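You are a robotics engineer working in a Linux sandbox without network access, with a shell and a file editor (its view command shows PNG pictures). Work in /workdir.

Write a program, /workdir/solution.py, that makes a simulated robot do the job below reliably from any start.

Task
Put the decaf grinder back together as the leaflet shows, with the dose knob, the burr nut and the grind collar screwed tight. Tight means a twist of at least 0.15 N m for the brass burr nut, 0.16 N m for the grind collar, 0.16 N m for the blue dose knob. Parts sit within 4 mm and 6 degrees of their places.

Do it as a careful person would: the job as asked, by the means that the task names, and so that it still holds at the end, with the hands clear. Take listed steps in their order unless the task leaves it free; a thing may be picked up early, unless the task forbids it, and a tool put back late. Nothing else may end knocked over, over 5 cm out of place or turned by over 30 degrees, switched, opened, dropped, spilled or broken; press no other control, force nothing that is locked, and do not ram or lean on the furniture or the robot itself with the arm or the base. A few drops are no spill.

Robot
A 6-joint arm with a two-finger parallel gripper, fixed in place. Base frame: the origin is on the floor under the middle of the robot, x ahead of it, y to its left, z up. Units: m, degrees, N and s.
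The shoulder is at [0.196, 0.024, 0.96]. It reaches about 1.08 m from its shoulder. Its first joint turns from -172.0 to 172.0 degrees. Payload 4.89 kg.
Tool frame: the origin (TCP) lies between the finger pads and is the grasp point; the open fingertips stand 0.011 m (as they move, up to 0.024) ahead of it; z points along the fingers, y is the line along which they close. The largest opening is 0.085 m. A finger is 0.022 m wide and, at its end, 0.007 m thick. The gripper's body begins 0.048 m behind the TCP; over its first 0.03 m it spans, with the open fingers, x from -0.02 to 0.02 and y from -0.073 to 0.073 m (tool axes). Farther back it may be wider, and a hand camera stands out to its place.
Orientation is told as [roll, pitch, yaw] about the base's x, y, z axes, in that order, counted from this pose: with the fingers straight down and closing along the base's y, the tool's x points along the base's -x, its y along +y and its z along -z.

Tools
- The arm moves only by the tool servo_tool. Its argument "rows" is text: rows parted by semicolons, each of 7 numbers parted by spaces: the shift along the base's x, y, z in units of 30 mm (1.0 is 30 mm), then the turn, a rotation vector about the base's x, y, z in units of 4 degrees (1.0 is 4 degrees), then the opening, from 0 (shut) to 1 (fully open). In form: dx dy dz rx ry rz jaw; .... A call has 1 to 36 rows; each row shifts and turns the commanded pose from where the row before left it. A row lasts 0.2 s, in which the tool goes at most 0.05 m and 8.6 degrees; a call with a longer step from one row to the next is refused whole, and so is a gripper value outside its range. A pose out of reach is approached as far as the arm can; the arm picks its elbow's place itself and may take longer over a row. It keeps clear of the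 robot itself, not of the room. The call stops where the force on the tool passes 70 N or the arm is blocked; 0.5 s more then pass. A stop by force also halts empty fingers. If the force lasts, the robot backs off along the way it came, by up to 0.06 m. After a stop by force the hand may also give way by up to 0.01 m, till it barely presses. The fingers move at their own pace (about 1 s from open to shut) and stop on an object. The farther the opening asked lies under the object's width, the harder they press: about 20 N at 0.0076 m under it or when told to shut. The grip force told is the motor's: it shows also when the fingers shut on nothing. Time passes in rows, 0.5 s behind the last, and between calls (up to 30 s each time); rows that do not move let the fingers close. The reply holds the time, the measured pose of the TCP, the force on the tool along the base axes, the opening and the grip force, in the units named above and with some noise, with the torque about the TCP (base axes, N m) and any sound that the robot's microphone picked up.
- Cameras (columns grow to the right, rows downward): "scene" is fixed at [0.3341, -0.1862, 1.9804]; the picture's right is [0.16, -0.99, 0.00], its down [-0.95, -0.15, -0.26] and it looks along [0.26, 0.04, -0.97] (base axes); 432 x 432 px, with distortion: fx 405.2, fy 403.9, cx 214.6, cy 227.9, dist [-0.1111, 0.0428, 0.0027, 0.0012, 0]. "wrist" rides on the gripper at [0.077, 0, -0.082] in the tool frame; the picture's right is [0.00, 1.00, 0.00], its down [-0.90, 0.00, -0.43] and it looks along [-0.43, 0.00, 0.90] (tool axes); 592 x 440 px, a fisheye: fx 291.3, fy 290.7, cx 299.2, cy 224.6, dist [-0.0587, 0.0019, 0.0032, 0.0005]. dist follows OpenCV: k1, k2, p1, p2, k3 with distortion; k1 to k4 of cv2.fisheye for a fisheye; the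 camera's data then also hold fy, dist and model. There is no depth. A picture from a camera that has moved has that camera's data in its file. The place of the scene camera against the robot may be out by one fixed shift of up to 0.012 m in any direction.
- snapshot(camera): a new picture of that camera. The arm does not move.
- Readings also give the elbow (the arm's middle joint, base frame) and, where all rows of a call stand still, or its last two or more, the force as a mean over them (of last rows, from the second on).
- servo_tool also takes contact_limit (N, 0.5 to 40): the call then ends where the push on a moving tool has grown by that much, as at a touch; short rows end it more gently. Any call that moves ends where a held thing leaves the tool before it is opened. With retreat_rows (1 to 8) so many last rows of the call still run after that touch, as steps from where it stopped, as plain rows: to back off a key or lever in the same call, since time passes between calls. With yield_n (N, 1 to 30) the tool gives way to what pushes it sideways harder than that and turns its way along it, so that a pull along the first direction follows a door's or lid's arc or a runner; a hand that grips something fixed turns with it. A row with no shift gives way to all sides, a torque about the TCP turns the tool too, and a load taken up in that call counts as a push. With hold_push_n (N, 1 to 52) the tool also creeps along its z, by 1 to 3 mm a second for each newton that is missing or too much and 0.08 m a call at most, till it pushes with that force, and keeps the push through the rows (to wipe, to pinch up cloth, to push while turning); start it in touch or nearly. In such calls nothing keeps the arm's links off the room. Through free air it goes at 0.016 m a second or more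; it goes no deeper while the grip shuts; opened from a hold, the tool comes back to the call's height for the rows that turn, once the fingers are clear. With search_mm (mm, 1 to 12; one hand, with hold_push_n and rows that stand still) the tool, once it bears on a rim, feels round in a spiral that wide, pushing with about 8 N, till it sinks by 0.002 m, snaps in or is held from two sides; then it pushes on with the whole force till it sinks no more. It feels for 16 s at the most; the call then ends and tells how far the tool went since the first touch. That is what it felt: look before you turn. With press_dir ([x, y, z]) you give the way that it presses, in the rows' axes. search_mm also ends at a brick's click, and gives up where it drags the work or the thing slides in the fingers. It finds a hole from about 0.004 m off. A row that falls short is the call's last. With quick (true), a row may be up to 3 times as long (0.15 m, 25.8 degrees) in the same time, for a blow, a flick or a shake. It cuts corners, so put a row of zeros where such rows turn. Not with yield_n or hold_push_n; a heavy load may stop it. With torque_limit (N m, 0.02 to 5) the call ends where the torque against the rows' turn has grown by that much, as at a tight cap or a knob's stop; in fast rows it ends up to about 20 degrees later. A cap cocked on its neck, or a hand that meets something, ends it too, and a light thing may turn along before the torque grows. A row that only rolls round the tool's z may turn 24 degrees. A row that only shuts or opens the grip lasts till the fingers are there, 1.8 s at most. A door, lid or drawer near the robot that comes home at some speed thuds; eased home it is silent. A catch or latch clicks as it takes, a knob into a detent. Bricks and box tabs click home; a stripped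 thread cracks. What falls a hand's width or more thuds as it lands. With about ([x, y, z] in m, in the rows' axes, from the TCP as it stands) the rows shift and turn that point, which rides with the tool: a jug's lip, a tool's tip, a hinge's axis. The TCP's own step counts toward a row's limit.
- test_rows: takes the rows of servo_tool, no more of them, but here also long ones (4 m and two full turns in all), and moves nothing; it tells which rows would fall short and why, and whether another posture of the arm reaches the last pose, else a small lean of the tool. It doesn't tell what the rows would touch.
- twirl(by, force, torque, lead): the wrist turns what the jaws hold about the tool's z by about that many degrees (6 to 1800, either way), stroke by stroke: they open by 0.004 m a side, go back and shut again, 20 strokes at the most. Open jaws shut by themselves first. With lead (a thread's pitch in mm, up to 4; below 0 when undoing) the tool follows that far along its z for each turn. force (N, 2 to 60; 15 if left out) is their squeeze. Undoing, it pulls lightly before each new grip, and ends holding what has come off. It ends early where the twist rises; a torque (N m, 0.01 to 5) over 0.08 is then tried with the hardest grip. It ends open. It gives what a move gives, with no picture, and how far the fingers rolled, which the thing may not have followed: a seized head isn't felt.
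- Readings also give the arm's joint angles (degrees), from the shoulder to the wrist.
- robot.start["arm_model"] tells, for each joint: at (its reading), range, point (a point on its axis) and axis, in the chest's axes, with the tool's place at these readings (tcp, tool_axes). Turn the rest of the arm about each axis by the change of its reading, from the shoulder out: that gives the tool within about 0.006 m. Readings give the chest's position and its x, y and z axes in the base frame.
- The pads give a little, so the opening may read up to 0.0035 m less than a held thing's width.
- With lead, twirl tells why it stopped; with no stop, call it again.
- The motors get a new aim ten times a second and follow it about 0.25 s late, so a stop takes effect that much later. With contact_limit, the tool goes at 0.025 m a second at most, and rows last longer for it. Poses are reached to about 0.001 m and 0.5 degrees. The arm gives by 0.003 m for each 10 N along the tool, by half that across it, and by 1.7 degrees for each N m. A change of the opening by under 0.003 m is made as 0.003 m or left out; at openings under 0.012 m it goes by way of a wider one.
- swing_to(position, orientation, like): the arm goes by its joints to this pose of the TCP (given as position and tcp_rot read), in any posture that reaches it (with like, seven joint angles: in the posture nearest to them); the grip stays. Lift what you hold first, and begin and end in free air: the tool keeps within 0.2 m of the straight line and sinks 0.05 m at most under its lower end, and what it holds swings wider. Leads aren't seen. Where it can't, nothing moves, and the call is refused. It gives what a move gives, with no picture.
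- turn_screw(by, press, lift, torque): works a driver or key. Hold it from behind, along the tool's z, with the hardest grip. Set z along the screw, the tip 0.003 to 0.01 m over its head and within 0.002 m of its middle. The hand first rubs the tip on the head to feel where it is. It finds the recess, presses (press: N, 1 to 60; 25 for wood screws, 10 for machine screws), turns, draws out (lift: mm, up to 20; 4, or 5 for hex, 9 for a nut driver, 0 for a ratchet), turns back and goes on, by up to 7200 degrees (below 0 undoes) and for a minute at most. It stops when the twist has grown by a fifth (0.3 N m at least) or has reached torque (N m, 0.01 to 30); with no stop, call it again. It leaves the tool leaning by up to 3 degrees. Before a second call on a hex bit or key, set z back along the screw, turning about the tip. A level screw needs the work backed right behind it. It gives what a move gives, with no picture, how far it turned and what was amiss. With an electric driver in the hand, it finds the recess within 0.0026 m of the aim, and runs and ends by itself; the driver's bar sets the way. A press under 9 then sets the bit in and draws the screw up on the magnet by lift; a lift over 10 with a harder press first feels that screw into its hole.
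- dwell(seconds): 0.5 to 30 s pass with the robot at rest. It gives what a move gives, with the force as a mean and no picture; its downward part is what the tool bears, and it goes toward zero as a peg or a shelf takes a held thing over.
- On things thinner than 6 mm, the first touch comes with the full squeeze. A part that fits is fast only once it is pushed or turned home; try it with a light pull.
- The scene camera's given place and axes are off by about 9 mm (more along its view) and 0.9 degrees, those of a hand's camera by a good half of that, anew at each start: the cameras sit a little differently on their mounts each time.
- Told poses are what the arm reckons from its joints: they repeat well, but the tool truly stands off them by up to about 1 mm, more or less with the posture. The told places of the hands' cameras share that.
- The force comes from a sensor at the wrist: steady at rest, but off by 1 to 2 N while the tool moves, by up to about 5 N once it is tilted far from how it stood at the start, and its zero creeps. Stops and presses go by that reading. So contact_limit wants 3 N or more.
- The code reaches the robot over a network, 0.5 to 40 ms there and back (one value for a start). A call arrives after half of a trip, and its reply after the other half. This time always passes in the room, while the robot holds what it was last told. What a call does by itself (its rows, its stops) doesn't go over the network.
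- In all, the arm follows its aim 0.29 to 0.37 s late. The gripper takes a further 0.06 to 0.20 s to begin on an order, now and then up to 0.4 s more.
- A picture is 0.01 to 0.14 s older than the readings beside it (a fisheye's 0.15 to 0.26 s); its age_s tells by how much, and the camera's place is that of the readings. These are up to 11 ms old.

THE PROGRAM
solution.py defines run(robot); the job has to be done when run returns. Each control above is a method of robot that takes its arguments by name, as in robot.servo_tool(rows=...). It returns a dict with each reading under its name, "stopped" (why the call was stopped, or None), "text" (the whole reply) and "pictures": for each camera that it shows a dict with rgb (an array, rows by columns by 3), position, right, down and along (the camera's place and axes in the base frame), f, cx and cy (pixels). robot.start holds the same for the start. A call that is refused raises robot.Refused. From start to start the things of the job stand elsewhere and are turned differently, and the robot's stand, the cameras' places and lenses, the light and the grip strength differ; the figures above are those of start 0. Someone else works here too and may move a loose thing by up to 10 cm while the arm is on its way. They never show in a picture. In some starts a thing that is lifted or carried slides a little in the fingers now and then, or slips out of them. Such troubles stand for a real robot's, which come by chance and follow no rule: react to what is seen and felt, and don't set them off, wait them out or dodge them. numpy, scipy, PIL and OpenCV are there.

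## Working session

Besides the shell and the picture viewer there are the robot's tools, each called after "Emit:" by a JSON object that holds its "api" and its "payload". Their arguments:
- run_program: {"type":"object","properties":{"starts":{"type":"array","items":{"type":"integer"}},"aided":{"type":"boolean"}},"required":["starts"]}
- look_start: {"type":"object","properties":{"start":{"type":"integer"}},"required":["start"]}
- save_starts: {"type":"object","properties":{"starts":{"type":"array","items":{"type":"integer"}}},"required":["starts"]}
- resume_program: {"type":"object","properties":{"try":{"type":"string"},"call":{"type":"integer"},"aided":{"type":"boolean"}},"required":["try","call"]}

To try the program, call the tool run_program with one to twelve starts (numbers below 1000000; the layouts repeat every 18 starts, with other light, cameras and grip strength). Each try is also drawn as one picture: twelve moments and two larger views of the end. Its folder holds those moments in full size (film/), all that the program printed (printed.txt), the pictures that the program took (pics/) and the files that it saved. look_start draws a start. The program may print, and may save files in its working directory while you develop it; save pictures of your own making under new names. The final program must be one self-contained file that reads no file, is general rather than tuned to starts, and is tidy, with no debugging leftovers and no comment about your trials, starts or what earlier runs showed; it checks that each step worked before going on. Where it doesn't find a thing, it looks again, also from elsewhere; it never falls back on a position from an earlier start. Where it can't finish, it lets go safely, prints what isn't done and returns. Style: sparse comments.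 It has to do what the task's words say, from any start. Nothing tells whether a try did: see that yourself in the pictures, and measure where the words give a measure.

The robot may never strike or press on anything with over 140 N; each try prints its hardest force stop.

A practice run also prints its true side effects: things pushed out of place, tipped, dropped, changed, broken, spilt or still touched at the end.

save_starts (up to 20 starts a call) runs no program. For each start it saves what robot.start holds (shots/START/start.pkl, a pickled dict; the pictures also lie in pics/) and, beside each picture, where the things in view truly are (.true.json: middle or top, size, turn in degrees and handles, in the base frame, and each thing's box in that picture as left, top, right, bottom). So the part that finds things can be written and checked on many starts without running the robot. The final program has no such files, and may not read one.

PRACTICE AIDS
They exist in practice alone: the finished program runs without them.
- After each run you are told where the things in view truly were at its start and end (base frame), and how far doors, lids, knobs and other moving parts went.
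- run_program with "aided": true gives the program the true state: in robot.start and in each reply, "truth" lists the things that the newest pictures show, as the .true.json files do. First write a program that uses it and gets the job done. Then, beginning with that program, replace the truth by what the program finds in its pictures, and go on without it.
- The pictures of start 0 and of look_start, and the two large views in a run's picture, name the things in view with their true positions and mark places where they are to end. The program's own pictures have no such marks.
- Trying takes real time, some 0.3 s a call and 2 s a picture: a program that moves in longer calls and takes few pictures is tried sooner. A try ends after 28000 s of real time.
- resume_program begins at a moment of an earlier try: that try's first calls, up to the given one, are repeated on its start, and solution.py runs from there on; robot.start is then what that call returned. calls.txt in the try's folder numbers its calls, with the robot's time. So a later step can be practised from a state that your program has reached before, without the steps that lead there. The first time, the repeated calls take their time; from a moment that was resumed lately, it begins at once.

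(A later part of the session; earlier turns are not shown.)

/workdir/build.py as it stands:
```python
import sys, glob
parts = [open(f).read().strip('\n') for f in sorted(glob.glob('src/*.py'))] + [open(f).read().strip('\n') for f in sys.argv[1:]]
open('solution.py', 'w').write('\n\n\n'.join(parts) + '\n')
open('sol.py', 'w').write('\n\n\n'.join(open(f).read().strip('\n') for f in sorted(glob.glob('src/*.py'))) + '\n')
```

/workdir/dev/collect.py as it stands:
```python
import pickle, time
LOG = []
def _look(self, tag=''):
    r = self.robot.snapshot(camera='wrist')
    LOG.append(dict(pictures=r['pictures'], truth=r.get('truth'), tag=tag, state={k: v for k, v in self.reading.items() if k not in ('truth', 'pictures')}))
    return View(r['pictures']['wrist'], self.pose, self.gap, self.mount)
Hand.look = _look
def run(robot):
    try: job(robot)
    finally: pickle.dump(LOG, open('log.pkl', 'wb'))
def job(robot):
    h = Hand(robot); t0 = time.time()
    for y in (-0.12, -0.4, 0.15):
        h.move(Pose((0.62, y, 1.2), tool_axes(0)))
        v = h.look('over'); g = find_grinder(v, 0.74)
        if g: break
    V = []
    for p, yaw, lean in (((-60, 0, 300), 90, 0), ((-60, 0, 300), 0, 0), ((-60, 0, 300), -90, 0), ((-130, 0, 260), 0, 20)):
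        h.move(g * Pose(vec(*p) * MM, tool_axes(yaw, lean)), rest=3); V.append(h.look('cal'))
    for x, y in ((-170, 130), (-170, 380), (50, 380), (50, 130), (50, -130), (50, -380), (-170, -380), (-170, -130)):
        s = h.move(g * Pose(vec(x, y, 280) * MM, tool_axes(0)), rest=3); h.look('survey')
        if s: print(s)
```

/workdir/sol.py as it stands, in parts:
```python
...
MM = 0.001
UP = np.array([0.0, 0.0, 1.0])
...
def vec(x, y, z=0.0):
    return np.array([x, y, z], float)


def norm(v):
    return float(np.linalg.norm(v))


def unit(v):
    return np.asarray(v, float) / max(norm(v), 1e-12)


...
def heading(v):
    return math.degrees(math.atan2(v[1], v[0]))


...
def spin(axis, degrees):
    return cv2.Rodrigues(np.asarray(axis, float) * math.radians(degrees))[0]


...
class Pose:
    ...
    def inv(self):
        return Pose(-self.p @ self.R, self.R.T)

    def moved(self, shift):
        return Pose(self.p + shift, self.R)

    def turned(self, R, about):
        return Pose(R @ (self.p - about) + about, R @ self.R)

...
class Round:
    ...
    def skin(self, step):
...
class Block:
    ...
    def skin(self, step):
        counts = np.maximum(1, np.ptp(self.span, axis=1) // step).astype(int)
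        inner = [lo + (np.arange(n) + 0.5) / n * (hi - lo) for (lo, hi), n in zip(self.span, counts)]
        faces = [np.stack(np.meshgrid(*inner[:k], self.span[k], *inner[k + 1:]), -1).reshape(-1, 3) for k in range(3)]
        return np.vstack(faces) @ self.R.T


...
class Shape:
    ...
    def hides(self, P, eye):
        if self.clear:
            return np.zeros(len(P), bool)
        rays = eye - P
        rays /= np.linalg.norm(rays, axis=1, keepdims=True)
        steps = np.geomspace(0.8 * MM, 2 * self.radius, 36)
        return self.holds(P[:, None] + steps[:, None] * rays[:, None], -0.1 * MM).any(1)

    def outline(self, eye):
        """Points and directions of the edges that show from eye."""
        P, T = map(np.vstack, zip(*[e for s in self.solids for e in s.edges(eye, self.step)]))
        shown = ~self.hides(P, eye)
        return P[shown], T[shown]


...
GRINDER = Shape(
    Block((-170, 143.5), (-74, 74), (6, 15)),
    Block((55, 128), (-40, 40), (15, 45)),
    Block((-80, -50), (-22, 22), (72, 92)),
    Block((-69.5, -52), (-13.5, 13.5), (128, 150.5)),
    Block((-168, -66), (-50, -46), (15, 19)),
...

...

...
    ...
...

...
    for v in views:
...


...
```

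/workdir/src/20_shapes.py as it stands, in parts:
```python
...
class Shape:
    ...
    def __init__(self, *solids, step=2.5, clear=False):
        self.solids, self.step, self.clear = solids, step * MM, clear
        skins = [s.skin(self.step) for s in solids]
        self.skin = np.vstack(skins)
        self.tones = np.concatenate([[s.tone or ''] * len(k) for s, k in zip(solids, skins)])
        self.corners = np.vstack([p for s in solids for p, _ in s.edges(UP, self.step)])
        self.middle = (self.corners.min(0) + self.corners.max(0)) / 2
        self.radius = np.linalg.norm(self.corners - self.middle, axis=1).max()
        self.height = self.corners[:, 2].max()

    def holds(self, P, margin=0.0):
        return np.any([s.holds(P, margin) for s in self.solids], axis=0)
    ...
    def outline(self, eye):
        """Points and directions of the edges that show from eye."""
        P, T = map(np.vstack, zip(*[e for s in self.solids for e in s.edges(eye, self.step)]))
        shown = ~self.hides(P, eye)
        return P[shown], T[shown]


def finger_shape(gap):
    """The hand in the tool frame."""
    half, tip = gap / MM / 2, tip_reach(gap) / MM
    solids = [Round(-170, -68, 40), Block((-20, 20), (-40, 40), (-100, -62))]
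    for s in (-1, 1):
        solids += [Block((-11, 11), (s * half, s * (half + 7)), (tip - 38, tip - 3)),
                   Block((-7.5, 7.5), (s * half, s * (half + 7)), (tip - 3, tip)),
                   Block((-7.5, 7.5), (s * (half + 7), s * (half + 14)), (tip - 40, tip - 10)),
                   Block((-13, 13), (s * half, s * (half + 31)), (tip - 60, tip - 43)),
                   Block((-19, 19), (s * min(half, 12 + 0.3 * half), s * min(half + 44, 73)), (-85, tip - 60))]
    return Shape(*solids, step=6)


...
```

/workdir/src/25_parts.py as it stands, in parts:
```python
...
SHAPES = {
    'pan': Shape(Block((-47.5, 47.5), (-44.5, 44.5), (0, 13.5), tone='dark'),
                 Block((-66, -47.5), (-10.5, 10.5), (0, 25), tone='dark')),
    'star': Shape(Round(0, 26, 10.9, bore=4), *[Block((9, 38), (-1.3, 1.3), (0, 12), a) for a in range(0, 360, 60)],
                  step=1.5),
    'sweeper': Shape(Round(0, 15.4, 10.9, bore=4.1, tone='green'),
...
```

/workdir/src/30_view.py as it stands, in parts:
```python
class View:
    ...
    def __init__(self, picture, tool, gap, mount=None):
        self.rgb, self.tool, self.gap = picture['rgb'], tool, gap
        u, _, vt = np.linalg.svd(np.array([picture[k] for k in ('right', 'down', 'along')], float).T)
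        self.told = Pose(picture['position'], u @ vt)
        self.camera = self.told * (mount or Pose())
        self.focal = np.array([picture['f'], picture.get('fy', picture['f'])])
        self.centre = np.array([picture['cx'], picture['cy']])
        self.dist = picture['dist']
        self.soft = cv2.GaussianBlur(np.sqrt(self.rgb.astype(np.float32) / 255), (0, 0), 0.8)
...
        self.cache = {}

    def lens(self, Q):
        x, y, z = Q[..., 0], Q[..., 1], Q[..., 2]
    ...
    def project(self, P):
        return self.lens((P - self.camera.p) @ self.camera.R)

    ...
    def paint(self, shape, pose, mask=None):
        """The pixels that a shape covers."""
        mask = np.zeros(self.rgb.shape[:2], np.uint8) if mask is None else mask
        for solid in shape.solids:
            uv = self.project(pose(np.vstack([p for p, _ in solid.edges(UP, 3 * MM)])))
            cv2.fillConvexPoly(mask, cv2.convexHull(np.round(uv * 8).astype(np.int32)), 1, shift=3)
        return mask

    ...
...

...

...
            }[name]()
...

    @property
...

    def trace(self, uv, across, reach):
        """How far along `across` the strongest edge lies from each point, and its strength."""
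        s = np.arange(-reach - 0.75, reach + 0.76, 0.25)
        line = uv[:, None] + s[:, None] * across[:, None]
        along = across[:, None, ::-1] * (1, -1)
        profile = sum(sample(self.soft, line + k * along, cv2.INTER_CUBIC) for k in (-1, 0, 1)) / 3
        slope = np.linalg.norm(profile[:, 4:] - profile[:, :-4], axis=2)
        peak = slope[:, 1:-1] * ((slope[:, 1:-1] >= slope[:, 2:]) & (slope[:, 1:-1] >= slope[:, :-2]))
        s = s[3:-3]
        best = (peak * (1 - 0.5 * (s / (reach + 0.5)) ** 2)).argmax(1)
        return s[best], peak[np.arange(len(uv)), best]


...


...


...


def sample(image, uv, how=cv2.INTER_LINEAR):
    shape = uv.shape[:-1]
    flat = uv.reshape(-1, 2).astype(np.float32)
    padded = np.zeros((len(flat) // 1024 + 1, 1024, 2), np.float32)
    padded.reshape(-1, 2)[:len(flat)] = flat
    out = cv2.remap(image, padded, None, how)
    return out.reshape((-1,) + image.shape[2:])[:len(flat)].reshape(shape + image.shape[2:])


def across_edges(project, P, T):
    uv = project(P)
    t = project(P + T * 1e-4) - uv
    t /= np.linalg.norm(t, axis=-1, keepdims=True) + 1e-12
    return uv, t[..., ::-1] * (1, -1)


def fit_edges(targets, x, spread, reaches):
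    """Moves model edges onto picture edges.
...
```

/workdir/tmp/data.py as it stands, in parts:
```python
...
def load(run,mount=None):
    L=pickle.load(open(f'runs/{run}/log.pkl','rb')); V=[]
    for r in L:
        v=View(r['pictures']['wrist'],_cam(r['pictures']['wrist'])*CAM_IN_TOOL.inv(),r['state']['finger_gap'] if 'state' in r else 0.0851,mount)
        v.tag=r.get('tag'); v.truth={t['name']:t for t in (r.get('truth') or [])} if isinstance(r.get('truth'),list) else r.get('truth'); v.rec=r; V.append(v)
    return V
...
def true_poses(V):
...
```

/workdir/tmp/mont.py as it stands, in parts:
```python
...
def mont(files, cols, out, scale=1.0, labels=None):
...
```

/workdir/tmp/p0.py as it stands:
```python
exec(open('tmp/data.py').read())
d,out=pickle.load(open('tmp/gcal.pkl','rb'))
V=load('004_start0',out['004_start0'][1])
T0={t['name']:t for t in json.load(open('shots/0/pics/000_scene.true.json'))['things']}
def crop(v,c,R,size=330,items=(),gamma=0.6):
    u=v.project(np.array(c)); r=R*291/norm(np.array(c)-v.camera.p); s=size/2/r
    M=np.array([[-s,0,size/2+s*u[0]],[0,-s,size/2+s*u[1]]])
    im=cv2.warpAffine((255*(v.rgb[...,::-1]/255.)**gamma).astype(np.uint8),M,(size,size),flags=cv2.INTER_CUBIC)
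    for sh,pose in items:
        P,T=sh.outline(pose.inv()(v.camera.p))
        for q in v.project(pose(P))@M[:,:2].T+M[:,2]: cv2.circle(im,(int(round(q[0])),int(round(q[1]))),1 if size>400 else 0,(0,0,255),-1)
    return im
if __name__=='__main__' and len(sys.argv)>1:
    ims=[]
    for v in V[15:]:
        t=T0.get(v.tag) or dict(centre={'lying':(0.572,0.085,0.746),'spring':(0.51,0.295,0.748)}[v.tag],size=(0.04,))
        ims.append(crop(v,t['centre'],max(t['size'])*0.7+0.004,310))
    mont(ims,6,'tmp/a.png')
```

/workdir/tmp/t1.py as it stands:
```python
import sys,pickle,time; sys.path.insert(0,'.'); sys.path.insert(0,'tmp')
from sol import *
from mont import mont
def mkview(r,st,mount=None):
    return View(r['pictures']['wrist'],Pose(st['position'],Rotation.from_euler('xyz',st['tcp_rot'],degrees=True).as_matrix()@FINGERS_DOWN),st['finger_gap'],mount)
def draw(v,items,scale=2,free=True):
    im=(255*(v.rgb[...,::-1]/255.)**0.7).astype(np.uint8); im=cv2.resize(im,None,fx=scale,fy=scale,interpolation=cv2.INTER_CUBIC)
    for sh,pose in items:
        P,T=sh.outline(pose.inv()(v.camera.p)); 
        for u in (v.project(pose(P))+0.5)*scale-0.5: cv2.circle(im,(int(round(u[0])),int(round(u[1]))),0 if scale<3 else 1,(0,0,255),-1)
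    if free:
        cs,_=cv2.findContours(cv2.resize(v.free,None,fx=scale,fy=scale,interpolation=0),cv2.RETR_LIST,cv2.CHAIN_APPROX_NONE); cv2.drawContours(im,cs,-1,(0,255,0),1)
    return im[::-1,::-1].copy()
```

```bash
cd /workdir
python3 - <<'E'
s=open('src/30_view.py').read()
s=s.replace('''    def trace(self, uv, across, reach):''','''    def find_white(self, table):
        """Takes the colour of the table top, given as points on it, for white."""
        uv = self.project(table[np.argsort(np.linalg.norm(table - self.camera.p, axis=1))[:len(table) // 3]])
        shown = sample(self.free, uv, cv2.INTER_NEAREST) > 0
        if shown.sum() > 20:
            self.white = np.percentile(sample(self.soft, uv[shown]), 75, axis=0).astype(np.float32)

    def tone(self, name):
        """How much each pixel looks like the named material, from 0 to 1."""
        if name not in self.cache:
            c = np.maximum(self.soft / self.white, 0.02)
            bright, red, blue = c.max(2), np.log(c[..., 0] / c[..., 1]), np.log(c[..., 2] / c[..., 1])
            self.cache[name] = {
                'dark': lambda: ramp(bright, 0.8, 0.6),
                'red': lambda: ramp(red + blue, 0.05, 0.17) * ramp(red, 0.08, 0.18),
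                'blue': lambda: ramp(blue - red, 0.1, 0.25) * ramp(blue, 0.03, 0.12),
                'green': lambda: ramp(red, -0.03, -0.1) * ramp(blue, -0.02, -0.09),
                'brass': lambda: ramp(blue, -0.08, -0.2) * ramp(red, -0.08, -0.02) * ramp(bright, 0.4, 0.55),
                'amber': lambda: ramp(red - blue, 0.08, 0.2) * ramp(bright, 0.4, 0.55),
                'wood': lambda: ramp(red - blue, 0.04, 0.1) * ramp(bright, 0.55, 0.7),
                'coil': lambda: ramp(cv2.GaussianBlur(abs(c[..., 1] - cv2.medianBlur(
                    np.uint8(np.minimum(c[..., 1], 1.99) * 128), 21) / np.float32(128)), (0, 0), 1.2), 0.02, 0.1),
            }[name]()
        return self.cache[name]

    @property
    def grain(self):
        if 'grain' not in self.cache:
            self.cache['grain'] = edge_directions(self.soft)
        return self.cache['grain']

    def trace(self, uv, across, reach):''')
s=s.replace('''        self.cache = {}

''','''        self.white = np.percentile(self.soft, 85, axis=(0, 1)).astype(np.float32)
        self.cache = {}

''',1)
s=s.replace('''def sample(image''','''def ramp(value, zero, one):
    return np.clip((value - zero) / (one - zero), 0, 1)


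def edge_directions(image, faint=0.008):
    """Cosine and sine of twice the gradient's angle, fading where the image is flat."""
    gx, gy = (cv2.Sobel(image, cv2.CV_32F, k, 1 - k, scale=1 / 8) for k in (1, 0))
    xx, yy, xy = (cv2.transform(a * b, np.ones((1, 3))) for a, b in ((gx, gx), (gy, gy), (gx, gy)))
    return np.dstack([xx - yy, 2 * xy]) / (xx + yy + 3 * faint ** 2)[..., None]


def doubled(n):
    return np.stack([n[:, 0] ** 2 - n[:, 1] ** 2, 2 * n[:, 0] * n[:, 1]], 1)


def sample(image''')
open('src/30_view.py','w').write(s)
E
cat > src/45_find.py <<'E'
class Sweep:
    """What several views show on level planes over a patch of the table."""
    CELL, LEVEL = 2 * MM, 4 * MM

    def __init__(self, views, frame, xs, ys):
        self.views, self.frame, self.cache = views, frame, {}
        self.x, self.y = (lo + np.arange(math.ceil((hi - lo) / self.CELL / 8) * 8) * self.CELL for lo, hi in (xs, ys))

    def layer(self, level, tone):
        if (level, tone) not in self.cache:
            size = (len(self.x), len(self.y))
            x, y = np.meshgrid(self.x.reshape(-1, 4).mean(1), self.y.reshape(-1, 4).mean(1))
            P = self.frame(np.stack([x, y, 0 * x + level * self.LEVEL], -1))
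            total, weight = np.zeros(size[::-1] + (1 if tone else 2,), np.float32), 1e-3
            for v in self.views:
                d = v.camera.p - P
                w = ramp(d[..., 2] / np.linalg.norm(d, axis=2), 0.6, 0.95) * (0.3 / np.linalg.norm(d, axis=2)) ** 2
                if w.any():
                    uv = cv2.resize(np.float32(v.project(P)), size)
                    w = (cv2.resize(np.float32(w), size) * cv2.remap(v.open, uv, None, cv2.INTER_NEAREST))[..., None]
                    flat = cv2.remap(v.tone(tone) if tone else v.soft, uv, None, cv2.INTER_LINEAR)
                    total += w * (flat[..., None] if tone else edge_directions(flat))
                    weight = weight + w
            self.cache[level, tone] = np.pad(total / (weight + 0.2), ((70, 70), (70, 70), (0, 0)))
        return self.cache[level, tone]

    def gather(self, P, tone, weights):
        total = np.zeros((len(self.y), len(self.x), weights.shape[1]), np.float32)
        for (i, j, k), w in zip(np.round(P / (self.CELL, self.CELL, self.LEVEL)).astype(int), np.float32(weights)):
            total += self.layer(k, tone)[70 + j:70 + j + len(self.y), 70 + i:70 + i + len(self.x)] * w
        return total.sum(2) / len(P)

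    def score(self, shape, pose):
        """How well the shape, posed so, fits at each cell."""
        eye = pose.inv()(3 * UP)
        P, T = shape.outline(eye)
        P, T = pose(P), T @ pose.R.T
        level = thinned(np.flatnonzero(abs(T[:, 2]) < 0.7), 70)
        scores = [self.gather(P[level], None, -doubled(T[level]))]
        shown = ~shape.hides(shape.skin, eye)
        for tone in set(shape.tones) - {''}:
            Q = pose(thinned(shape.skin[shown & (shape.tones == tone)], 24))
            scores.append(self.gather(Q, tone, np.ones((len(Q), 1))))
        return np.mean(scores, axis=0)

    def candidates(self, shape, poses, count):
        best, which = np.full((len(self.y), len(self.x)), -1.0), 0
        for k, pose in enumerate(poses):
            score = self.score(shape, pose)
            best, which = np.maximum(best, score), np.where(score > best, k, which)
        rows, cols = np.nonzero(best >= cv2.dilate(best, np.ones((9, 9), np.uint8)))
        order = np.argsort(-best[rows, cols])[:count]
        return [(best[j, i], self.frame * poses[which[j, i]].moved(vec(self.x[i], self.y[j])))
                for j, i in zip(rows[order], cols[order])]


def thinned(items, count):
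    return items[np.linspace(0, len(items) - 1, min(count, len(items))).astype(int)]


def best_views(views, p, count=4):
    def worth(v):
        d = v.camera.p - p
        return sample(v.free, v.project(p), cv2.INTER_NEAREST) * ramp(unit(d)[2], 0.45, 0.9) / norm(d)

    return [v for v in sorted(views, key=worth, reverse=True)[:count] if worth(v) > 0]


def likeness(shape, pose, views):
    """How well the edges and the colours of a shape show at a pose: two values up to 1."""
    edges, tones = [], []
    for v in views:
        eye = pose.inv()(v.camera.p)
        P, T = shape.outline(eye)
        uv, across = across_edges(lambda Q: v.project(pose(Q)), P, T)
        shown = sample(v.open, uv, cv2.INTER_NEAREST) > 0
        edges.append((sample(v.grain, uv) * doubled(across)).sum(1)[shown])
        for tone in set(shape.tones) - {''}:
            Q = thinned(shape.skin[shape.tones == tone], 150)
            uv = v.project(pose(Q[~shape.hides(Q, eye)]))
            tones.append(sample(v.tone(tone), uv)[sample(v.open, uv, cv2.INTER_NEAREST) > 0])
    return tuple(float(np.concatenate(k).sum() / (sum(map(len, k)) + 5)) if k else 1.0 for k in (edges, tones))


def refine(shape, pose, views, rise=0.3 * MM, reaches=(4, 3, 2, 1.5)):
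    def place(x):
        return pose.turned(spin(UP, x[3]), pose(shape.middle)).moved(x[:3])

    targets = [(v, lambda x, v=v: v.camera.inv() * place(x), shape.outline, v.open) for v in views]
    return place(fit_edges(targets, np.zeros(4), (3 * MM, 3 * MM, rise, 4), reaches)[0])


def resting(shape, tilt):
    R = spin((0, 1, 0), tilt)
    return Pose(-(R @ shape.middle) * (1, 1, 0) - (shape.corners @ R.T)[:, 2].min() * UP, R) if tilt else Pose()
E
sed -i 's/^    def find_white(self, table):/    @property\n    def open(self):\n        return self.cache.get("open", self.free)\n\n    def find_white(self, table):/' src/30_view.py
python3 build.py dev/collect.py; cat > tmp/d1.py <<'E'
exec(open('tmp/data.py').read())
out=pickle.load(open('tmp/cals.pkl','rb'))
PER={'pan':360,'star':60,'sweeper':180,'carrier':120,'board':360}
for run,(g,m) in out.items():
    if sys.argv[1:] and not any(run.endswith('t'+a) for a in sys.argv[1:]): continue
    V=load(run,m); TP=true_poses(V); V=[v for v in V if v.tag!='over']
    y,x=np.meshgrid(np.arange(0.58,-0.58,-0.02),np.arange(0.14,-0.27,-0.02)); tab=g(np.stack([x,y,0*x],-1)).reshape(-1,3)
    for v in V: v.find_white(tab); v.cache['open']=v.free*(1-v.paint(GRINDER,g))
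    sw=Sweep(V,g,(-0.3,0.32),(-0.6,0.6)); print(run)
    for n,S in SHAPES.items():
        t0=time.time(); step=math.degrees(3*MM/S.radius)*1.5
        poses=[Pose((0,0,0),spin(UP,a)) for a in (np.arange(0,PER[n],step) if n in PER else [0])]
        if n=='hopper': poses+=[Pose((0,0,0),spin(UP,a))*resting(S,60.8) for a in range(0,360,10)]
        C=sw.candidates(S,poses,4); t1=time.time(); o=''
        for s,p in C:
            U=best_views(V,p(S.middle)); p=refine(S,p,U,3*MM); e,t=likeness(S,p,U)
            d=min([norm((q.p-p.p)[:2]) for k,q,_ in TP if k==n] or [9])
            o+=f' | {s:.2f} {e:.2f} {t:.2f} z{(p.p[2]-g.p[2])*1000:5.1f} '+(f'OK{d*1000:4.1f}' if d<0.012 else '      ')
        print(f'{n:10s} {t1-t0:.1f} {time.time()-t1:.1f}',o)
E
python3 tmp/d1.py 4 6
```

```text
007_start6
pan        25.7 0.5  | 0.61 0.78 0.71 z -3.7 OK 1.6 | 0.52 0.16 0.97 z -2.5        | 0.52 0.19 0.96 z  2.3        | 0.51 0.23 0.89 z  2.9       
star       2.5 1.2  | 0.46 0.52 1.00 z -0.1 OK 0.4 | 0.27 0.14 1.00 z -0.4        | 0.27 0.19 1.00 z  2.9        | 0.26 0.17 1.00 z  2.5       
sweeper    7.2 0.5  | 0.63 0.69 0.69 z -0.5 OK 0.7 | 0.20 0.07 0.22 z -0.2        | 0.18 0.29 0.00 z  3.1        | 0.18 0.31 0.00 z -6.5       
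knob       0.8 0.3  | 0.62 0.82 0.67 z -0.5 OK 1.4 | 0.29 0.61 0.00 z -1.4        | 0.25 0.61 0.00 z  4.1        | 0.22 0.82 0.00 z 11.6       
ring       0.5 0.3  | 0.56 0.54 1.00 z -0.2 OK 1.1 | 0.44 0.35 1.00 z  2.4        | 0.43 0.44 1.00 z  1.8        | 0.37 0.23 1.00 z -1.0       
doser lid  0.8 0.6  | 0.59 0.19 0.98 z -3.9        | 0.58 0.27 0.98 z  2.1        | 0.58 0.23 0.98 z  1.7        | 0.58 0.24 0.98 z  0.5       
burr       0.8 0.4  | 0.70 0.83 0.85 z  0.4 OK 1.1 | 0.57 0.41 0.83 z  0.9        | 0.47 0.16 0.95 z -0.9        | 0.46 0.14 0.90 z -1.8       
nut        0.4 0.3  | 0.64 0.80 0.82 z  0.0 OK 1.6 | 0.53 0.35 0.85 z -4.3        | 0.52 0.77 0.91 z 10.1        | 0.46 0.17 0.89 z -0.6       
spring     1.0 0.2  | 0.64 0.39 0.94 z -3.0        | 0.63 0.37 0.71 z -2.7        | 0.60 0.53 0.91 z -1.0 OK 3.4 | 0.56 0.46 0.81 z -2.3 OK 3.2
carrier    8.4 1.7  | 0.31 0.45 1.00 z  1.6 OK 0.7 | 0.19 0.15 1.00 z -0.3        | 0.19 0.19 1.00 z -6.5        | 0.18 0.15 1.00 z -2.1       
collar     1.2 0.6  | 0.71 0.65 0.96 z -0.1 OK 0.9 | 0.39 0.10 0.60 z -3.0        | 0.39 0.10 0.57 z -0.5        | 0.37 0.16 0.50 z  3.2       
pin        1.2 0.3  | 0.67 0.76 0.69 z  2.1 OK 0.7 | 0.40 -0.11 0.41 z -1.2        | 0.39 -0.11 0.37 z -1.3        | 0.32 -0.08 0.19 z -0.2       
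hopper     13.4 0.9  | 0.45 0.28 0.91 z 12.2        | 0.41 0.19 0.73 z 16.3        | 0.36 0.06 0.70 z  6.2        | 0.36 0.11 0.53 z 16.7       
guard      0.4 0.5  | 0.60 0.65 0.73 z -0.4 OK 0.9 | 0.56 0.13 0.97 z -1.3        | 0.51 0.23 0.69 z -6.2        | 0.51 0.12 0.97 z  5.4       
hopper lid 0.3 0.7  | 0.64 0.84 0.83 z -1.0 OK 0.6 | 0.60 0.27 0.96 z  1.8        | 0.59 0.36 0.93 z  5.3        | 0.59 0.32 0.94 z -3.1       
board      31.4 0.6  | 0.76 0.59 0.98 z  0.6        | 0.43 0.17 0.57 z -0.1        | 0.42 0.13 0.76 z -2.8        | 0.42 0.11 0.82 z  1.4       
stand      0.3 0.4  | 0.80 0.75 0.96 z -3.5        | 0.45 0.23 0.78 z -5.3        | 0.44 0.14 0.73 z  0.8        | 0.44 0.23 0.77 z  4.9       
008_start4
pan        24.6 0.5  | 0.71 0.77 0.78 z -4.7 OK 1.9 | 0.53 0.24 0.92 z  1.4        | 0.51 0.21 0.93 z  0.7        | 0.50 0.21 0.96 z -1.0       
star       2.5 1.1  | 0.43 0.54 1.00 z -1.0 OK 0.5 | 0.24 0.23 1.00 z  0.1        | 0.24 0.16 1.00 z  0.7        | 0.24 0.14 1.00 z -6.0       
sweeper    6.9 0.4  | 0.66 0.71 0.77 z -0.2 OK 1.6 | 0.23 0.11 0.31 z -1.0        | 0.22 0.13 0.38 z -0.9        | 0.19 0.33 0.00 z  1.3       
knob       0.8 0.4  | 0.62 0.83 0.71 z  0.3 OK 1.0 | 0.33 0.70 0.00 z -3.7        | 0.23 0.50 0.00 z  2.4        | 0.22 0.46 0.00 z  2.8       
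ring       0.5 0.3  | 0.56 0.51 1.00 z -0.8 OK 1.2 | 0.46 0.46 1.00 z  0.1        | 0.41 0.38 1.00 z  2.5        | 0.40 0.26 1.00 z  1.6       
doser lid  0.8 0.6  | 0.63 0.88 0.72 z -1.2 OK 1.3 | 0.59 0.29 0.98 z -1.6        | 0.59 0.18 0.98 z -3.6        | 0.58 0.21 0.98 z -0.1       
burr       0.9 0.5  | 0.68 0.81 0.85 z  1.1 OK 0.4 | 0.48 0.36 0.63 z  0.4        | 0.48 0.19 0.70 z  8.1        | 0.44 0.20 0.73 z  2.8       
nut        0.5 0.3  | 0.67 0.84 0.80 z  0.9 OK 0.3 | 0.53 0.28 0.64 z  0.0        | 0.51 0.55 0.75 z  0.8        | 0.44 0.37 0.65 z -0.5       
spring     1.0 0.3  | 0.68 0.33 0.94 z -0.0        | 0.66 0.09 0.91 z  1.1        | 0.61 0.46 0.62 z -0.7        | 0.58 0.21 0.92 z  1.6       
carrier    8.7 1.6  | 0.37 0.46 1.00 z  1.8 OK 0.7 | 0.20 0.17 1.00 z  2.2        | 0.19 0.14 1.00 z -5.5        | 0.19 0.11 1.00 z -1.4       
collar     1.0 0.5  | 0.72 0.71 0.96 z  0.0 OK 1.2 | 0.41 0.19 0.54 z  1.6        | 0.40 0.11 0.58 z -1.9        | 0.40 0.09 0.58 z -2.0       
pin        1.1 0.4  | 0.68 0.70 0.81 z  1.9 OK 0.8 | 0.39 -0.14 0.39 z -1.1        | 0.33 -0.03 0.18 z  1.5        | 0.30 -0.01 0.17 z  6.8       
hopper     13.6 0.8  | 0.37 0.69 0.74 z -0.4 OK 1.0 | 0.35 0.03 0.64 z 17.5        | 0.35 0.01 0.65 z 12.8        | 0.35 0.24 0.62 z  9.3       
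guard      0.4 0.5  | 0.60 0.64 0.83 z -0.6 OK 1.2 | 0.56 0.13 0.97 z  1.1        | 0.56 0.07 0.97 z -1.0        | 0.50 0.11 0.91 z  3.3       
hopper lid 0.3 0.6  | 0.75 0.86 0.85 z -1.4 OK 0.7 | 0.61 0.32 0.95 z  0.5        | 0.60 0.27 0.96 z  4.3        | 0.48 0.32 0.60 z -1.7       
board      32.9 0.6  | 0.68 0.54 0.95 z  0.2        | 0.54 0.25 0.93 z -0.6        | 0.39 0.17 0.61 z -0.0        | 0.36 0.18 0.59 z  0.6       
stand      0.3 0.3  | 0.81 0.74 0.97 z -1.0        | 0.43 0.17 0.73 z -0.8        | 0.43 0.14 0.64 z  2.2        | 0.42 0.17 0.76 z  2.4       
```

```bash
cd /workdir; cat > tmp/d2.py <<'E'
exec(open('tmp/data.py').read())
out=pickle.load(open('tmp/cals.pkl','rb')); rows=[]
for run,(g,m) in out.items():
    V=load(run,m); TP=true_poses(V); V=[v for v in V if v.tag!='over']
    y,x=np.meshgrid(np.arange(0.58,-0.58,-0.02),np.arange(0.14,-0.27,-0.02)); tab=g(np.stack([x,y,0*x],-1)).reshape(-1,3)
    for v in V: v.find_white(tab)
    row=[]
    for n,p,t in TP:
        if n!='spring': continue
        for v in best_views(V,np.array(t['centre']),3):
            u=v.project(np.array(t['centre'])); s=4; M=np.array([[-s,0,50+s*u[0]],[0,-s,50+s*u[1]]],float)
            row+=[cv2.warpAffine(v.rgb[...,::-1],M,(100,100),flags=cv2.INTER_CUBIC),cv2.warpAffine(np.uint8(np.dstack([v.tone('coil')]*3)*255),M,(100,100))]
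    rows.append(np.hstack(row))
mont(rows,1,'tmp/a.png',1)
E
python3 tmp/d2.py
```

```text
(no output)
```

View /workdir/tmp/a.png

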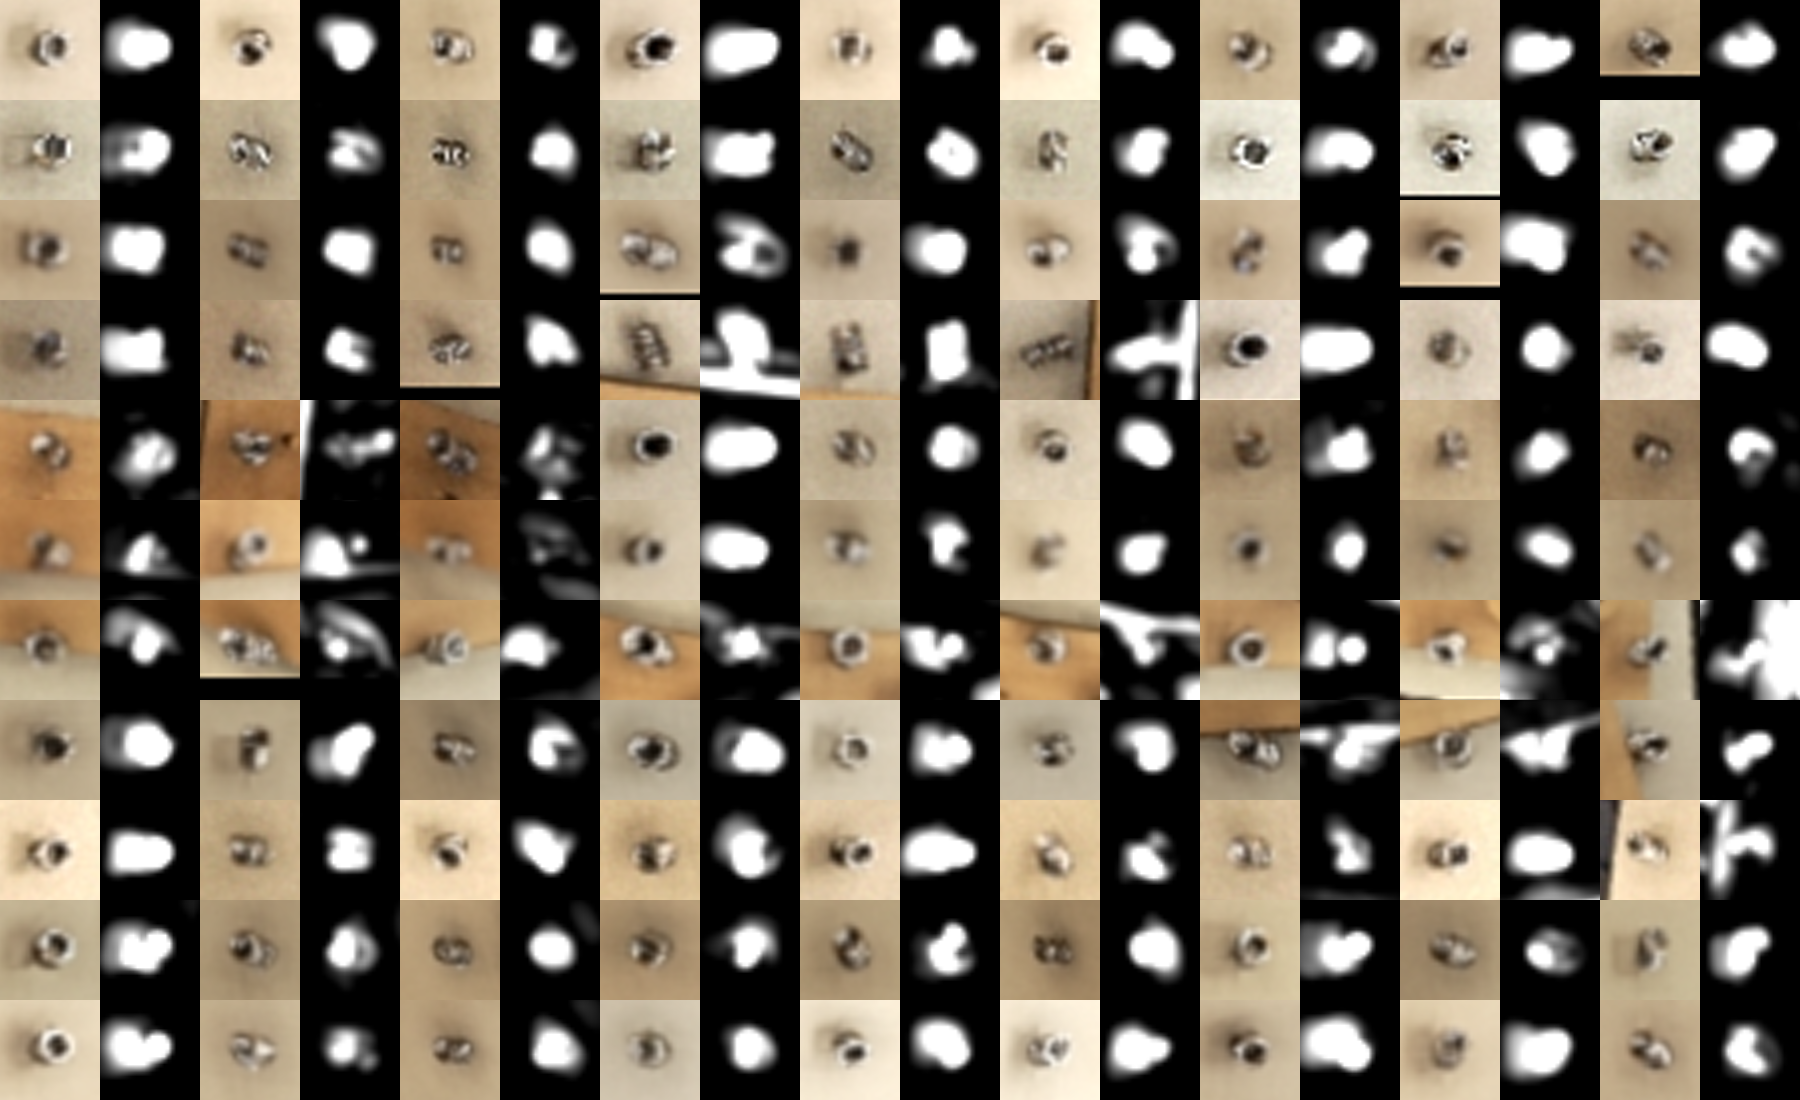

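```bash
cd /workdir; python3 - <<'E'
s=open('src/30_view.py').read()
a=s.index("                'coil': lambda"); b=s.index("            }[name]()")
s=s[:a]+"                'coil': lambda: ramp(busyness(c), 0.004, 0.024),\n"+s[b:]
a=s.index("def edge_directions"); b=s.index("def doubled")
s=s[:a]+'''def gradient_products(image):
    gx, gy = (cv2.Sobel(image, cv2.CV_32F, k, 1 - k, scale=1 / 8) for k in (1, 0))
    return [cv2.transform(a * b, np.full((1, 3), 1 / 3)) for a, b in ((gx, gx), (gy, gy), (gx, gy))]


def edge_directions(image, faint=0.008):
    """Cosine and sine of twice the gradient's angle, fading where the image is flat."""
    xx, yy, xy = gradient_products(image)
    energy = xx + yy + faint ** 2
    return (xx - yy) / energy, 2 * xy / energy


def busyness(image):
    """Large where the image changes in all directions at once, as on a coil; small along plain edges."""
    xx, yy, xy = (cv2.GaussianBlur(k, (0, 0), 1.5) for k in gradient_products(image))
    return np.sqrt(np.maximum(xx + yy - np.hypot(xx - yy, 2 * xy), 0) / 2)


'''+s[b:]
s=s.replace("self.cache['grain'] = edge_directions(self.soft)","self.cache['grain'] = np.dstack(edge_directions(self.soft))")
open('src/30_view.py','w').write(s)
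s=open('src/45_find.py').read()
a=s.index("    def layer("); b=s.index("    def candidates")
s=s[:a]+'''    def layer(self, level, tone):
        """One plane's map of a tone, or its two maps of edge directions."""
        if (level, tone) not in self.cache:
            size = (len(self.x), len(self.y))
            x, y = np.meshgrid(self.x.reshape(-1, 4).mean(1), self.y.reshape(-1, 4).mean(1))
            P = self.frame(np.stack([x, y, 0 * x + level * self.LEVEL], -1))
            total = np.zeros((2 if tone else 3,) + size[::-1], np.float32)
            for v in self.views:
                d = v.camera.p - P
                w = ramp(d[..., 2] / np.linalg.norm(d, axis=2), 0.6, 0.95) * (0.3 / np.linalg.norm(d, axis=2)) ** 2
                if w.any():
                    uv = cv2.resize(np.float32(v.project(P)), size)
                    w = cv2.resize(np.float32(w), size) * cv2.remap(v.open, uv, None, cv2.INTER_NEAREST)
                    flat = cv2.remap(v.tone(tone) if tone else v.soft, uv, None, cv2.INTER_LINEAR)
                    for sums, values in zip(total, (1, flat) if tone else (1, *edge_directions(flat))):
                        sums += w * values
            self.cache[level, tone] = [np.pad(k / (total[0] + 0.2), 70) for k in total[1:]]
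        return self.cache[level, tone]

    def gather(self, P, tone, weights):
        total = np.zeros((len(self.y), len(self.x)), np.float32)
        for (i, j, k), w in zip(np.round(P / (self.CELL, self.CELL, self.LEVEL)).astype(int), weights):
            for plane, weight in zip(self.layer(k, tone), w):
                cv2.scaleAdd(plane[70 + j:70 + j + len(self.y), 70 + i:70 + i + len(self.x)], weight, total, total)
        return np.maximum(total / len(P), 0)

    def score(self, shape, pose):
        """How well the shape, posed so, fits at each cell."""
        P, T, skins = shape.from_above(pose.R[2])
        scores = [self.gather(pose(Q), tone, np.ones((len(Q), 1))) for tone, Q in skins.items()]
        if 'coil' not in skins:
            scores.append(self.gather(pose(P), None, -doubled(T @ pose.R.T)))
        return np.prod(scores, axis=0) ** (1 / len(scores))

'''+s[b:]
s+='''

def match_outline(shape, tone, poses, views, reach=6 * MM):
    """The best of the poses, shifted on the table so that the shape covers the tone; and how well it does."""
    steps = np.arange(-reach, reach, reach / 20)
    shifts = np.stack(np.meshgrid(steps, steps, [0]), -1).reshape(-1, 3)
    best = (-1.0, None)
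    for pose in poses:
        scores = []
        for v in views:
            middle = pose(shape.middle)
            half = int(1.6 * shape.radius * v.focal[0] / norm(middle - v.camera.p)) + 2
            centre, uv = v.project(middle), v.project(middle + shifts)
            fine = np.zeros((8 * half + 4,) * 2, np.uint8)
            for solid in shape.solids:
                if solid.tone == tone:
                    Q = v.project(pose(np.vstack([p for p, _ in solid.edges(UP, shape.step)])))
                    cv2.fillConvexPoly(fine, cv2.convexHull(np.int32(np.round((Q - centre + half) * 4 + 1.5))), 255)
            cover = cv2.GaussianBlur(np.float32(cv2.resize(fine, None, fx=0.25, fy=0.25, interpolation=cv2.INTER_AREA)),
                                     (0, 0), 1.2)
            slack = int(abs(uv - centre).max()) + 2
            patch = cv2.getRectSubPix(v.tone(tone) * v.open, (2 * (half + slack) + 1,) * 2, tuple(centre))
            scores.append(sample(cv2.matchTemplate(patch, cover, cv2.TM_CCOEFF_NORMED), uv - centre + slack))
        score = np.mean(scores, axis=0)
        if score.max() > best[0]:
            best = (float(score.max()), pose.moved(shifts[score.argmax()]))
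    return best
'''
open('src/45_find.py','w').write(s)
s=open('src/20_shapes.py').read()
s=s.replace('''        return P[shown], T[shown]


def finger''','''        return P[shown], T[shown]

    def from_above(self, up):
        """Some of the level edges, and some points of each tone, that show from the direction up."""
        key = tuple(np.round(up, 3))
        if key not in self.seen:
            P, T = self.outline(3 * up)
            level = thinned(np.flatnonzero(abs(T @ up) < 0.7), 80)
            shown = ~self.hides(self.skin, 3 * up)
            self.seen[key] = P[level], T[level], {tone: thinned(self.skin[shown & (self.tones == tone)], 24)
                                                  for tone in sorted(set(self.tones) - {''})}
        return self.seen[key]


def finger''')
s=s.replace("        self.height = self.corners[:, 2].max()\n","        self.height = self.corners[:, 2].max()\n        self.seen = {}\n")
open('src/20_shapes.py','w').write(s)
E
python3 build.py dev/collect.py; python3 tmp/d1.py 6 | cut -c1-110; cat > tmp/d3.py <<'E'
exec(open('tmp/data.py').read())
out=pickle.load(open('tmp/cals.pkl','rb')); S=SHAPES['spring']
for run,(g,m) in out.items():
    V=load(run,m); TP=true_poses(V); V=[v for v in V if v.tag!='over']
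    y,x=np.meshgrid(np.arange(0.58,-0.58,-0.02),np.arange(0.14,-0.27,-0.02)); tab=g(np.stack([x,y,0*x],-1)).reshape(-1,3)
    for v in V: v.find_white(tab)
    for n,p,t in TP:
        if n!='spring': continue
        U=best_views(V,np.array(t['centre']),4); t0=time.time()
        a,pa=match_outline(S,'coil',[Pose(p.p)],U); b,pb=match_outline(S,'coil',[Pose(p.p,spin(UP,a))*resting(S,90) for a in range(0,180,15)],U)
        print(run,t['tilt'],round(p.p[2],3),'%.2f %.2f'%(a,b),((pa.p-p.p)*1000).round(1)[:2],((pb(S.middle)-p.p)*1000).round(1)[:2],round(heading(pb.axis)),round(time.time()-t0,2))
E
python3 tmp/d3.py
```

```text
007_start6
pan        3.8 0.5  | 0.59 0.78 0.71 z -3.7 OK 1.6 | 0.43 0.20 0.96 z  1.8        | 0.43 0.18 0.97 z -1.5     
star       0.2 1.4  | 0.44 0.52 1.00 z -0.1 OK 0.4 | 0.25 0.16 1.00 z  2.5        | 0.24 0.21 1.00 z  1.0     
sweeper    1.6 0.5  | 0.63 0.69 0.69 z -0.5 OK 0.7 | 0.20 0.18 0.27 z -0.6        | 0.19 0.05 0.20 z  0.4     
knob       0.6 0.2  | 0.62 0.82 0.67 z -0.5 OK 1.4 | 0.06 0.13 0.02 z  2.3        | 0.06 0.09 0.01 z -3.5     
ring       0.2 0.3  | 0.58 0.54 1.00 z -0.2 OK 1.1 | 0.45 0.35 1.00 z  2.4        | 0.43 0.44 1.00 z  2.2     
doser lid  0.5 0.5  | 0.52 0.24 0.98 z -1.2        | 0.52 0.81 0.57 z -0.9 OK 1.2 | 0.51 0.24 0.98 z  0.2     
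burr       0.5 0.4  | 0.71 0.83 0.85 z  0.4 OK 1.1 | 0.55 0.41 0.83 z  0.9        | 0.40 0.23 0.79 z  1.5     
nut        0.2 0.3  | 0.63 0.80 0.82 z  0.0 OK 1.6 | 0.51 0.77 0.91 z 10.1        | 0.48 0.35 0.85 z -4.3     
spring     0.9 0.2  | 0.85 0.38 0.90 z -3.2        | 0.82 0.26 0.79 z  0.5        | 0.80 0.35 0.81 z -2.0     
carrier    0.9 1.7  | 0.34 0.45 1.00 z  1.6 OK 0.7 | 0.19 0.08 1.00 z  0.4        | 0.18 0.18 1.00 z -7.0     
collar     0.6 0.5  | 0.67 0.65 0.96 z -0.1 OK 0.9 | 0.32 0.16 0.50 z  3.2        | 0.32 0.20 0.45 z -0.3     
pin        0.8 0.3  | 0.67 0.76 0.69 z  2.1 OK 0.7 | 0.29 -0.13 0.37 z -5.2        | 0.29 -0.08 0.19 z -0.2   
hopper     4.7 1.0  | 0.36 0.28 0.91 z 12.3        | 0.30 0.18 0.78 z  7.1        | 0.29 0.09 0.61 z 15.3     
guard      0.2 0.6  | 0.58 0.65 0.73 z -0.4 OK 0.9 | 0.51 0.23 0.69 z -6.2        | 0.46 0.11 0.98 z  3.1     
hopper lid 0.1 0.7  | 0.64 0.84 0.83 z -1.0 OK 0.6 | 0.55 0.36 0.93 z  5.3        | 0.52 0.29 0.96 z -0.0     
board      3.6 0.6  | 0.76 0.64 0.98 z  0.5        | 0.54 0.36 0.91 z -0.5        | 0.44 0.28 0.77 z -2.0     
stand      0.1 0.3  | 0.80 0.75 0.96 z -3.5        | 0.42 0.23 0.78 z -5.3        | 0.41 0.32 0.49 z  3.4     
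007_start1 0 0.74 0.90 0.89 [0. 0.] [0. 0.] 150 0.24
007_start1 0 0.74 0.90 0.90 [0. 0.] [0. 0.] 165 0.18
007_start1 0 0.74 0.86 0.84 [0. 0.] [0. 0.] 45 0.15
007_start15 0 0.74 0.89 0.88 [0. 0.] [-0.3  2.1] 105 0.14
007_start15 0 0.74 0.87 0.83 [-1.5  0. ] [0.  1.5] 45 0.09
007_start15 0 0.74 0.87 0.87 [-1.2 -1.2] [-1.5  0. ] 0 0.09
007_start6 0 0.74 0.87 0.88 [-0.3  1.8] [0.  3.6] 90 0.18
007_start6 0 0.74 0.91 0.90 [-0.3  0.9] [-1.2  1.5] 0 0.11
007_start6 0 0.74 0.90 0.87 [0.  1.2] [0.  1.5] 135 0.1
008_start0 0 0.74 0.79 0.84 [0.6 0. ] [1.2 1.8] 90 0.21
008_start0 90 0.738 0.62 0.78 [-3.9  0.9] [-0.3  1.5] 15 0.08
008_start0 0 0.74 0.87 0.89 [0.  1.2] [0.  1.5] 45 0.12
008_start2 0 0.748 0.79 0.76 [0. 0.] [-0.3  1.5] 90 0.14
008_start2 0 0.74 0.90 0.91 [0. 0.] [ 1.2 -0. ] 75 0.07
008_start2 0 0.74 0.91 0.87 [0. 0.] [1.2 1.2] 90 0.12
008_start3 0 0.748 0.88 0.89 [0. 0.] [-0.3  1.5] 105 0.14
008_start3 0 0.74 0.89 0.87 [0.  1.5] [0.9 2.4] 30 0.1
008_start3 0 0.74 0.66 0.66 [-1.2  0. ] [0. 0.] 165 0.09
008_start4 0 0.748 0.88 0.89 [0.9 2.4] [0.6 3.3] 90 0.22
008_start4 0 0.748 0.84 0.86 [2.1 1.2] [2.1 1.5] 45 0.11
008_start4 0 0.748 0.82 0.84 [0.  1.2] [-0.6  2.4] 90 0.11
008_start5 0 0.74 0.86 0.84 [0. 0.] [1.2 0.3] 30 0.19
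008_start5 0 0.74 0.91 0.90 [-0.3 -1.2] [0. 0.] 15 0.17
008_start5 0 0.74 0.83 0.88 [1.2 0. ] [1.2 0.3] 90 0.07
008_start7 0 0.74 0.90 0.88 [-1.2  0. ] [-1.5  1.2] 60 0.2
008_start7 0 0.74 0.87 0.86 [-1.5 -0.3] [-1.5  0. ] 120 0.17
008_start7 0 0.74 0.80 0.78 [-1.2  1.2] [-1.5  1.2] 45 0.1
008_start8 0 0.74 0.89 0.89 [0. 0.] [0.  2.1] 90 0.22
008_start8 0 0.74 0.90 0.86 [0. 0.] [0.  1.5] 30 0.17
008_start8 0 0.74 0.89 0.88 [-1.2  0.3] [0. 0.] 120 0.09
008_start9 0 0.74 0.91 0.91 [0. 0.] [0. 0.] 105 0.22
008_start9 0 0.74 0.91 0.91 [0. 0.] [0. 0.] 30 0.16
008_start9 0 0.74 0.89 0.86 [0. 0.] [0.  1.2] 120 0.16
```

```bash
cd /workdir; cat > tmp/d4.py <<'E'
exec(open('tmp/p0.py').read())
out=pickle.load(open('tmp/cals.pkl','rb')); S=SHAPES['hopper']
run='007_start6'; g,m=out[run]
V=load(run,m); TP=true_poses(V); V=[v for v in V if v.tag!='over']
y,x=np.meshgrid(np.arange(0.58,-0.58,-0.02),np.arange(0.14,-0.27,-0.02)); tab=g(np.stack([x,y,0*x],-1)).reshape(-1,3)
for v in V: v.find_white(tab); v.cache['open']=v.free*(1-v.paint(GRINDER,g))
t=[t for n,p,t in TP if n=='hopper'][0]; print(t)
c=vec(*t['centre'][:2],0.74); U=best_views(V,np.array(t['centre']),4); t0=time.time()
s,p=match_outline(S,'amber',[Pose(c,spin(UP,a))*resting(S,60.8) for a in range(0,360,15)],U,25*MM); print(s,p.p,p.yaw,time.time()-t0,likeness(S,p,U))
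q=refine(S,p,U,reaches=(8,6,4,3,2,1.5)); print(q.p,q.yaw,likeness(S,q,U))
mont([crop(v,t['centre'],0.09,450,[(S,k)]) for k in (p,q) for v in U],4,'tmp/a.png')
E
python3 tmp/d4.py
```

```text
{'name': 'bean hopper', 'centre': [0.836, -0.18, 0.778], 'size': [0.11, 0.11, 0.1], 'yaw': 103.0, 'tilt': 61, 'foot_top_z': [0.7, 0.857]}
0.7722960114479065 [ 0.79267542 -0.18877385  0.75345521] 14.999999999999998 0.4960484504699707 (0.2280690058904847, 0.8744454383850098)
[ 0.79517791 -0.19183852  0.75301497] 17.40335042772585 (0.28608200529038996, 0.8976461887359619)
```

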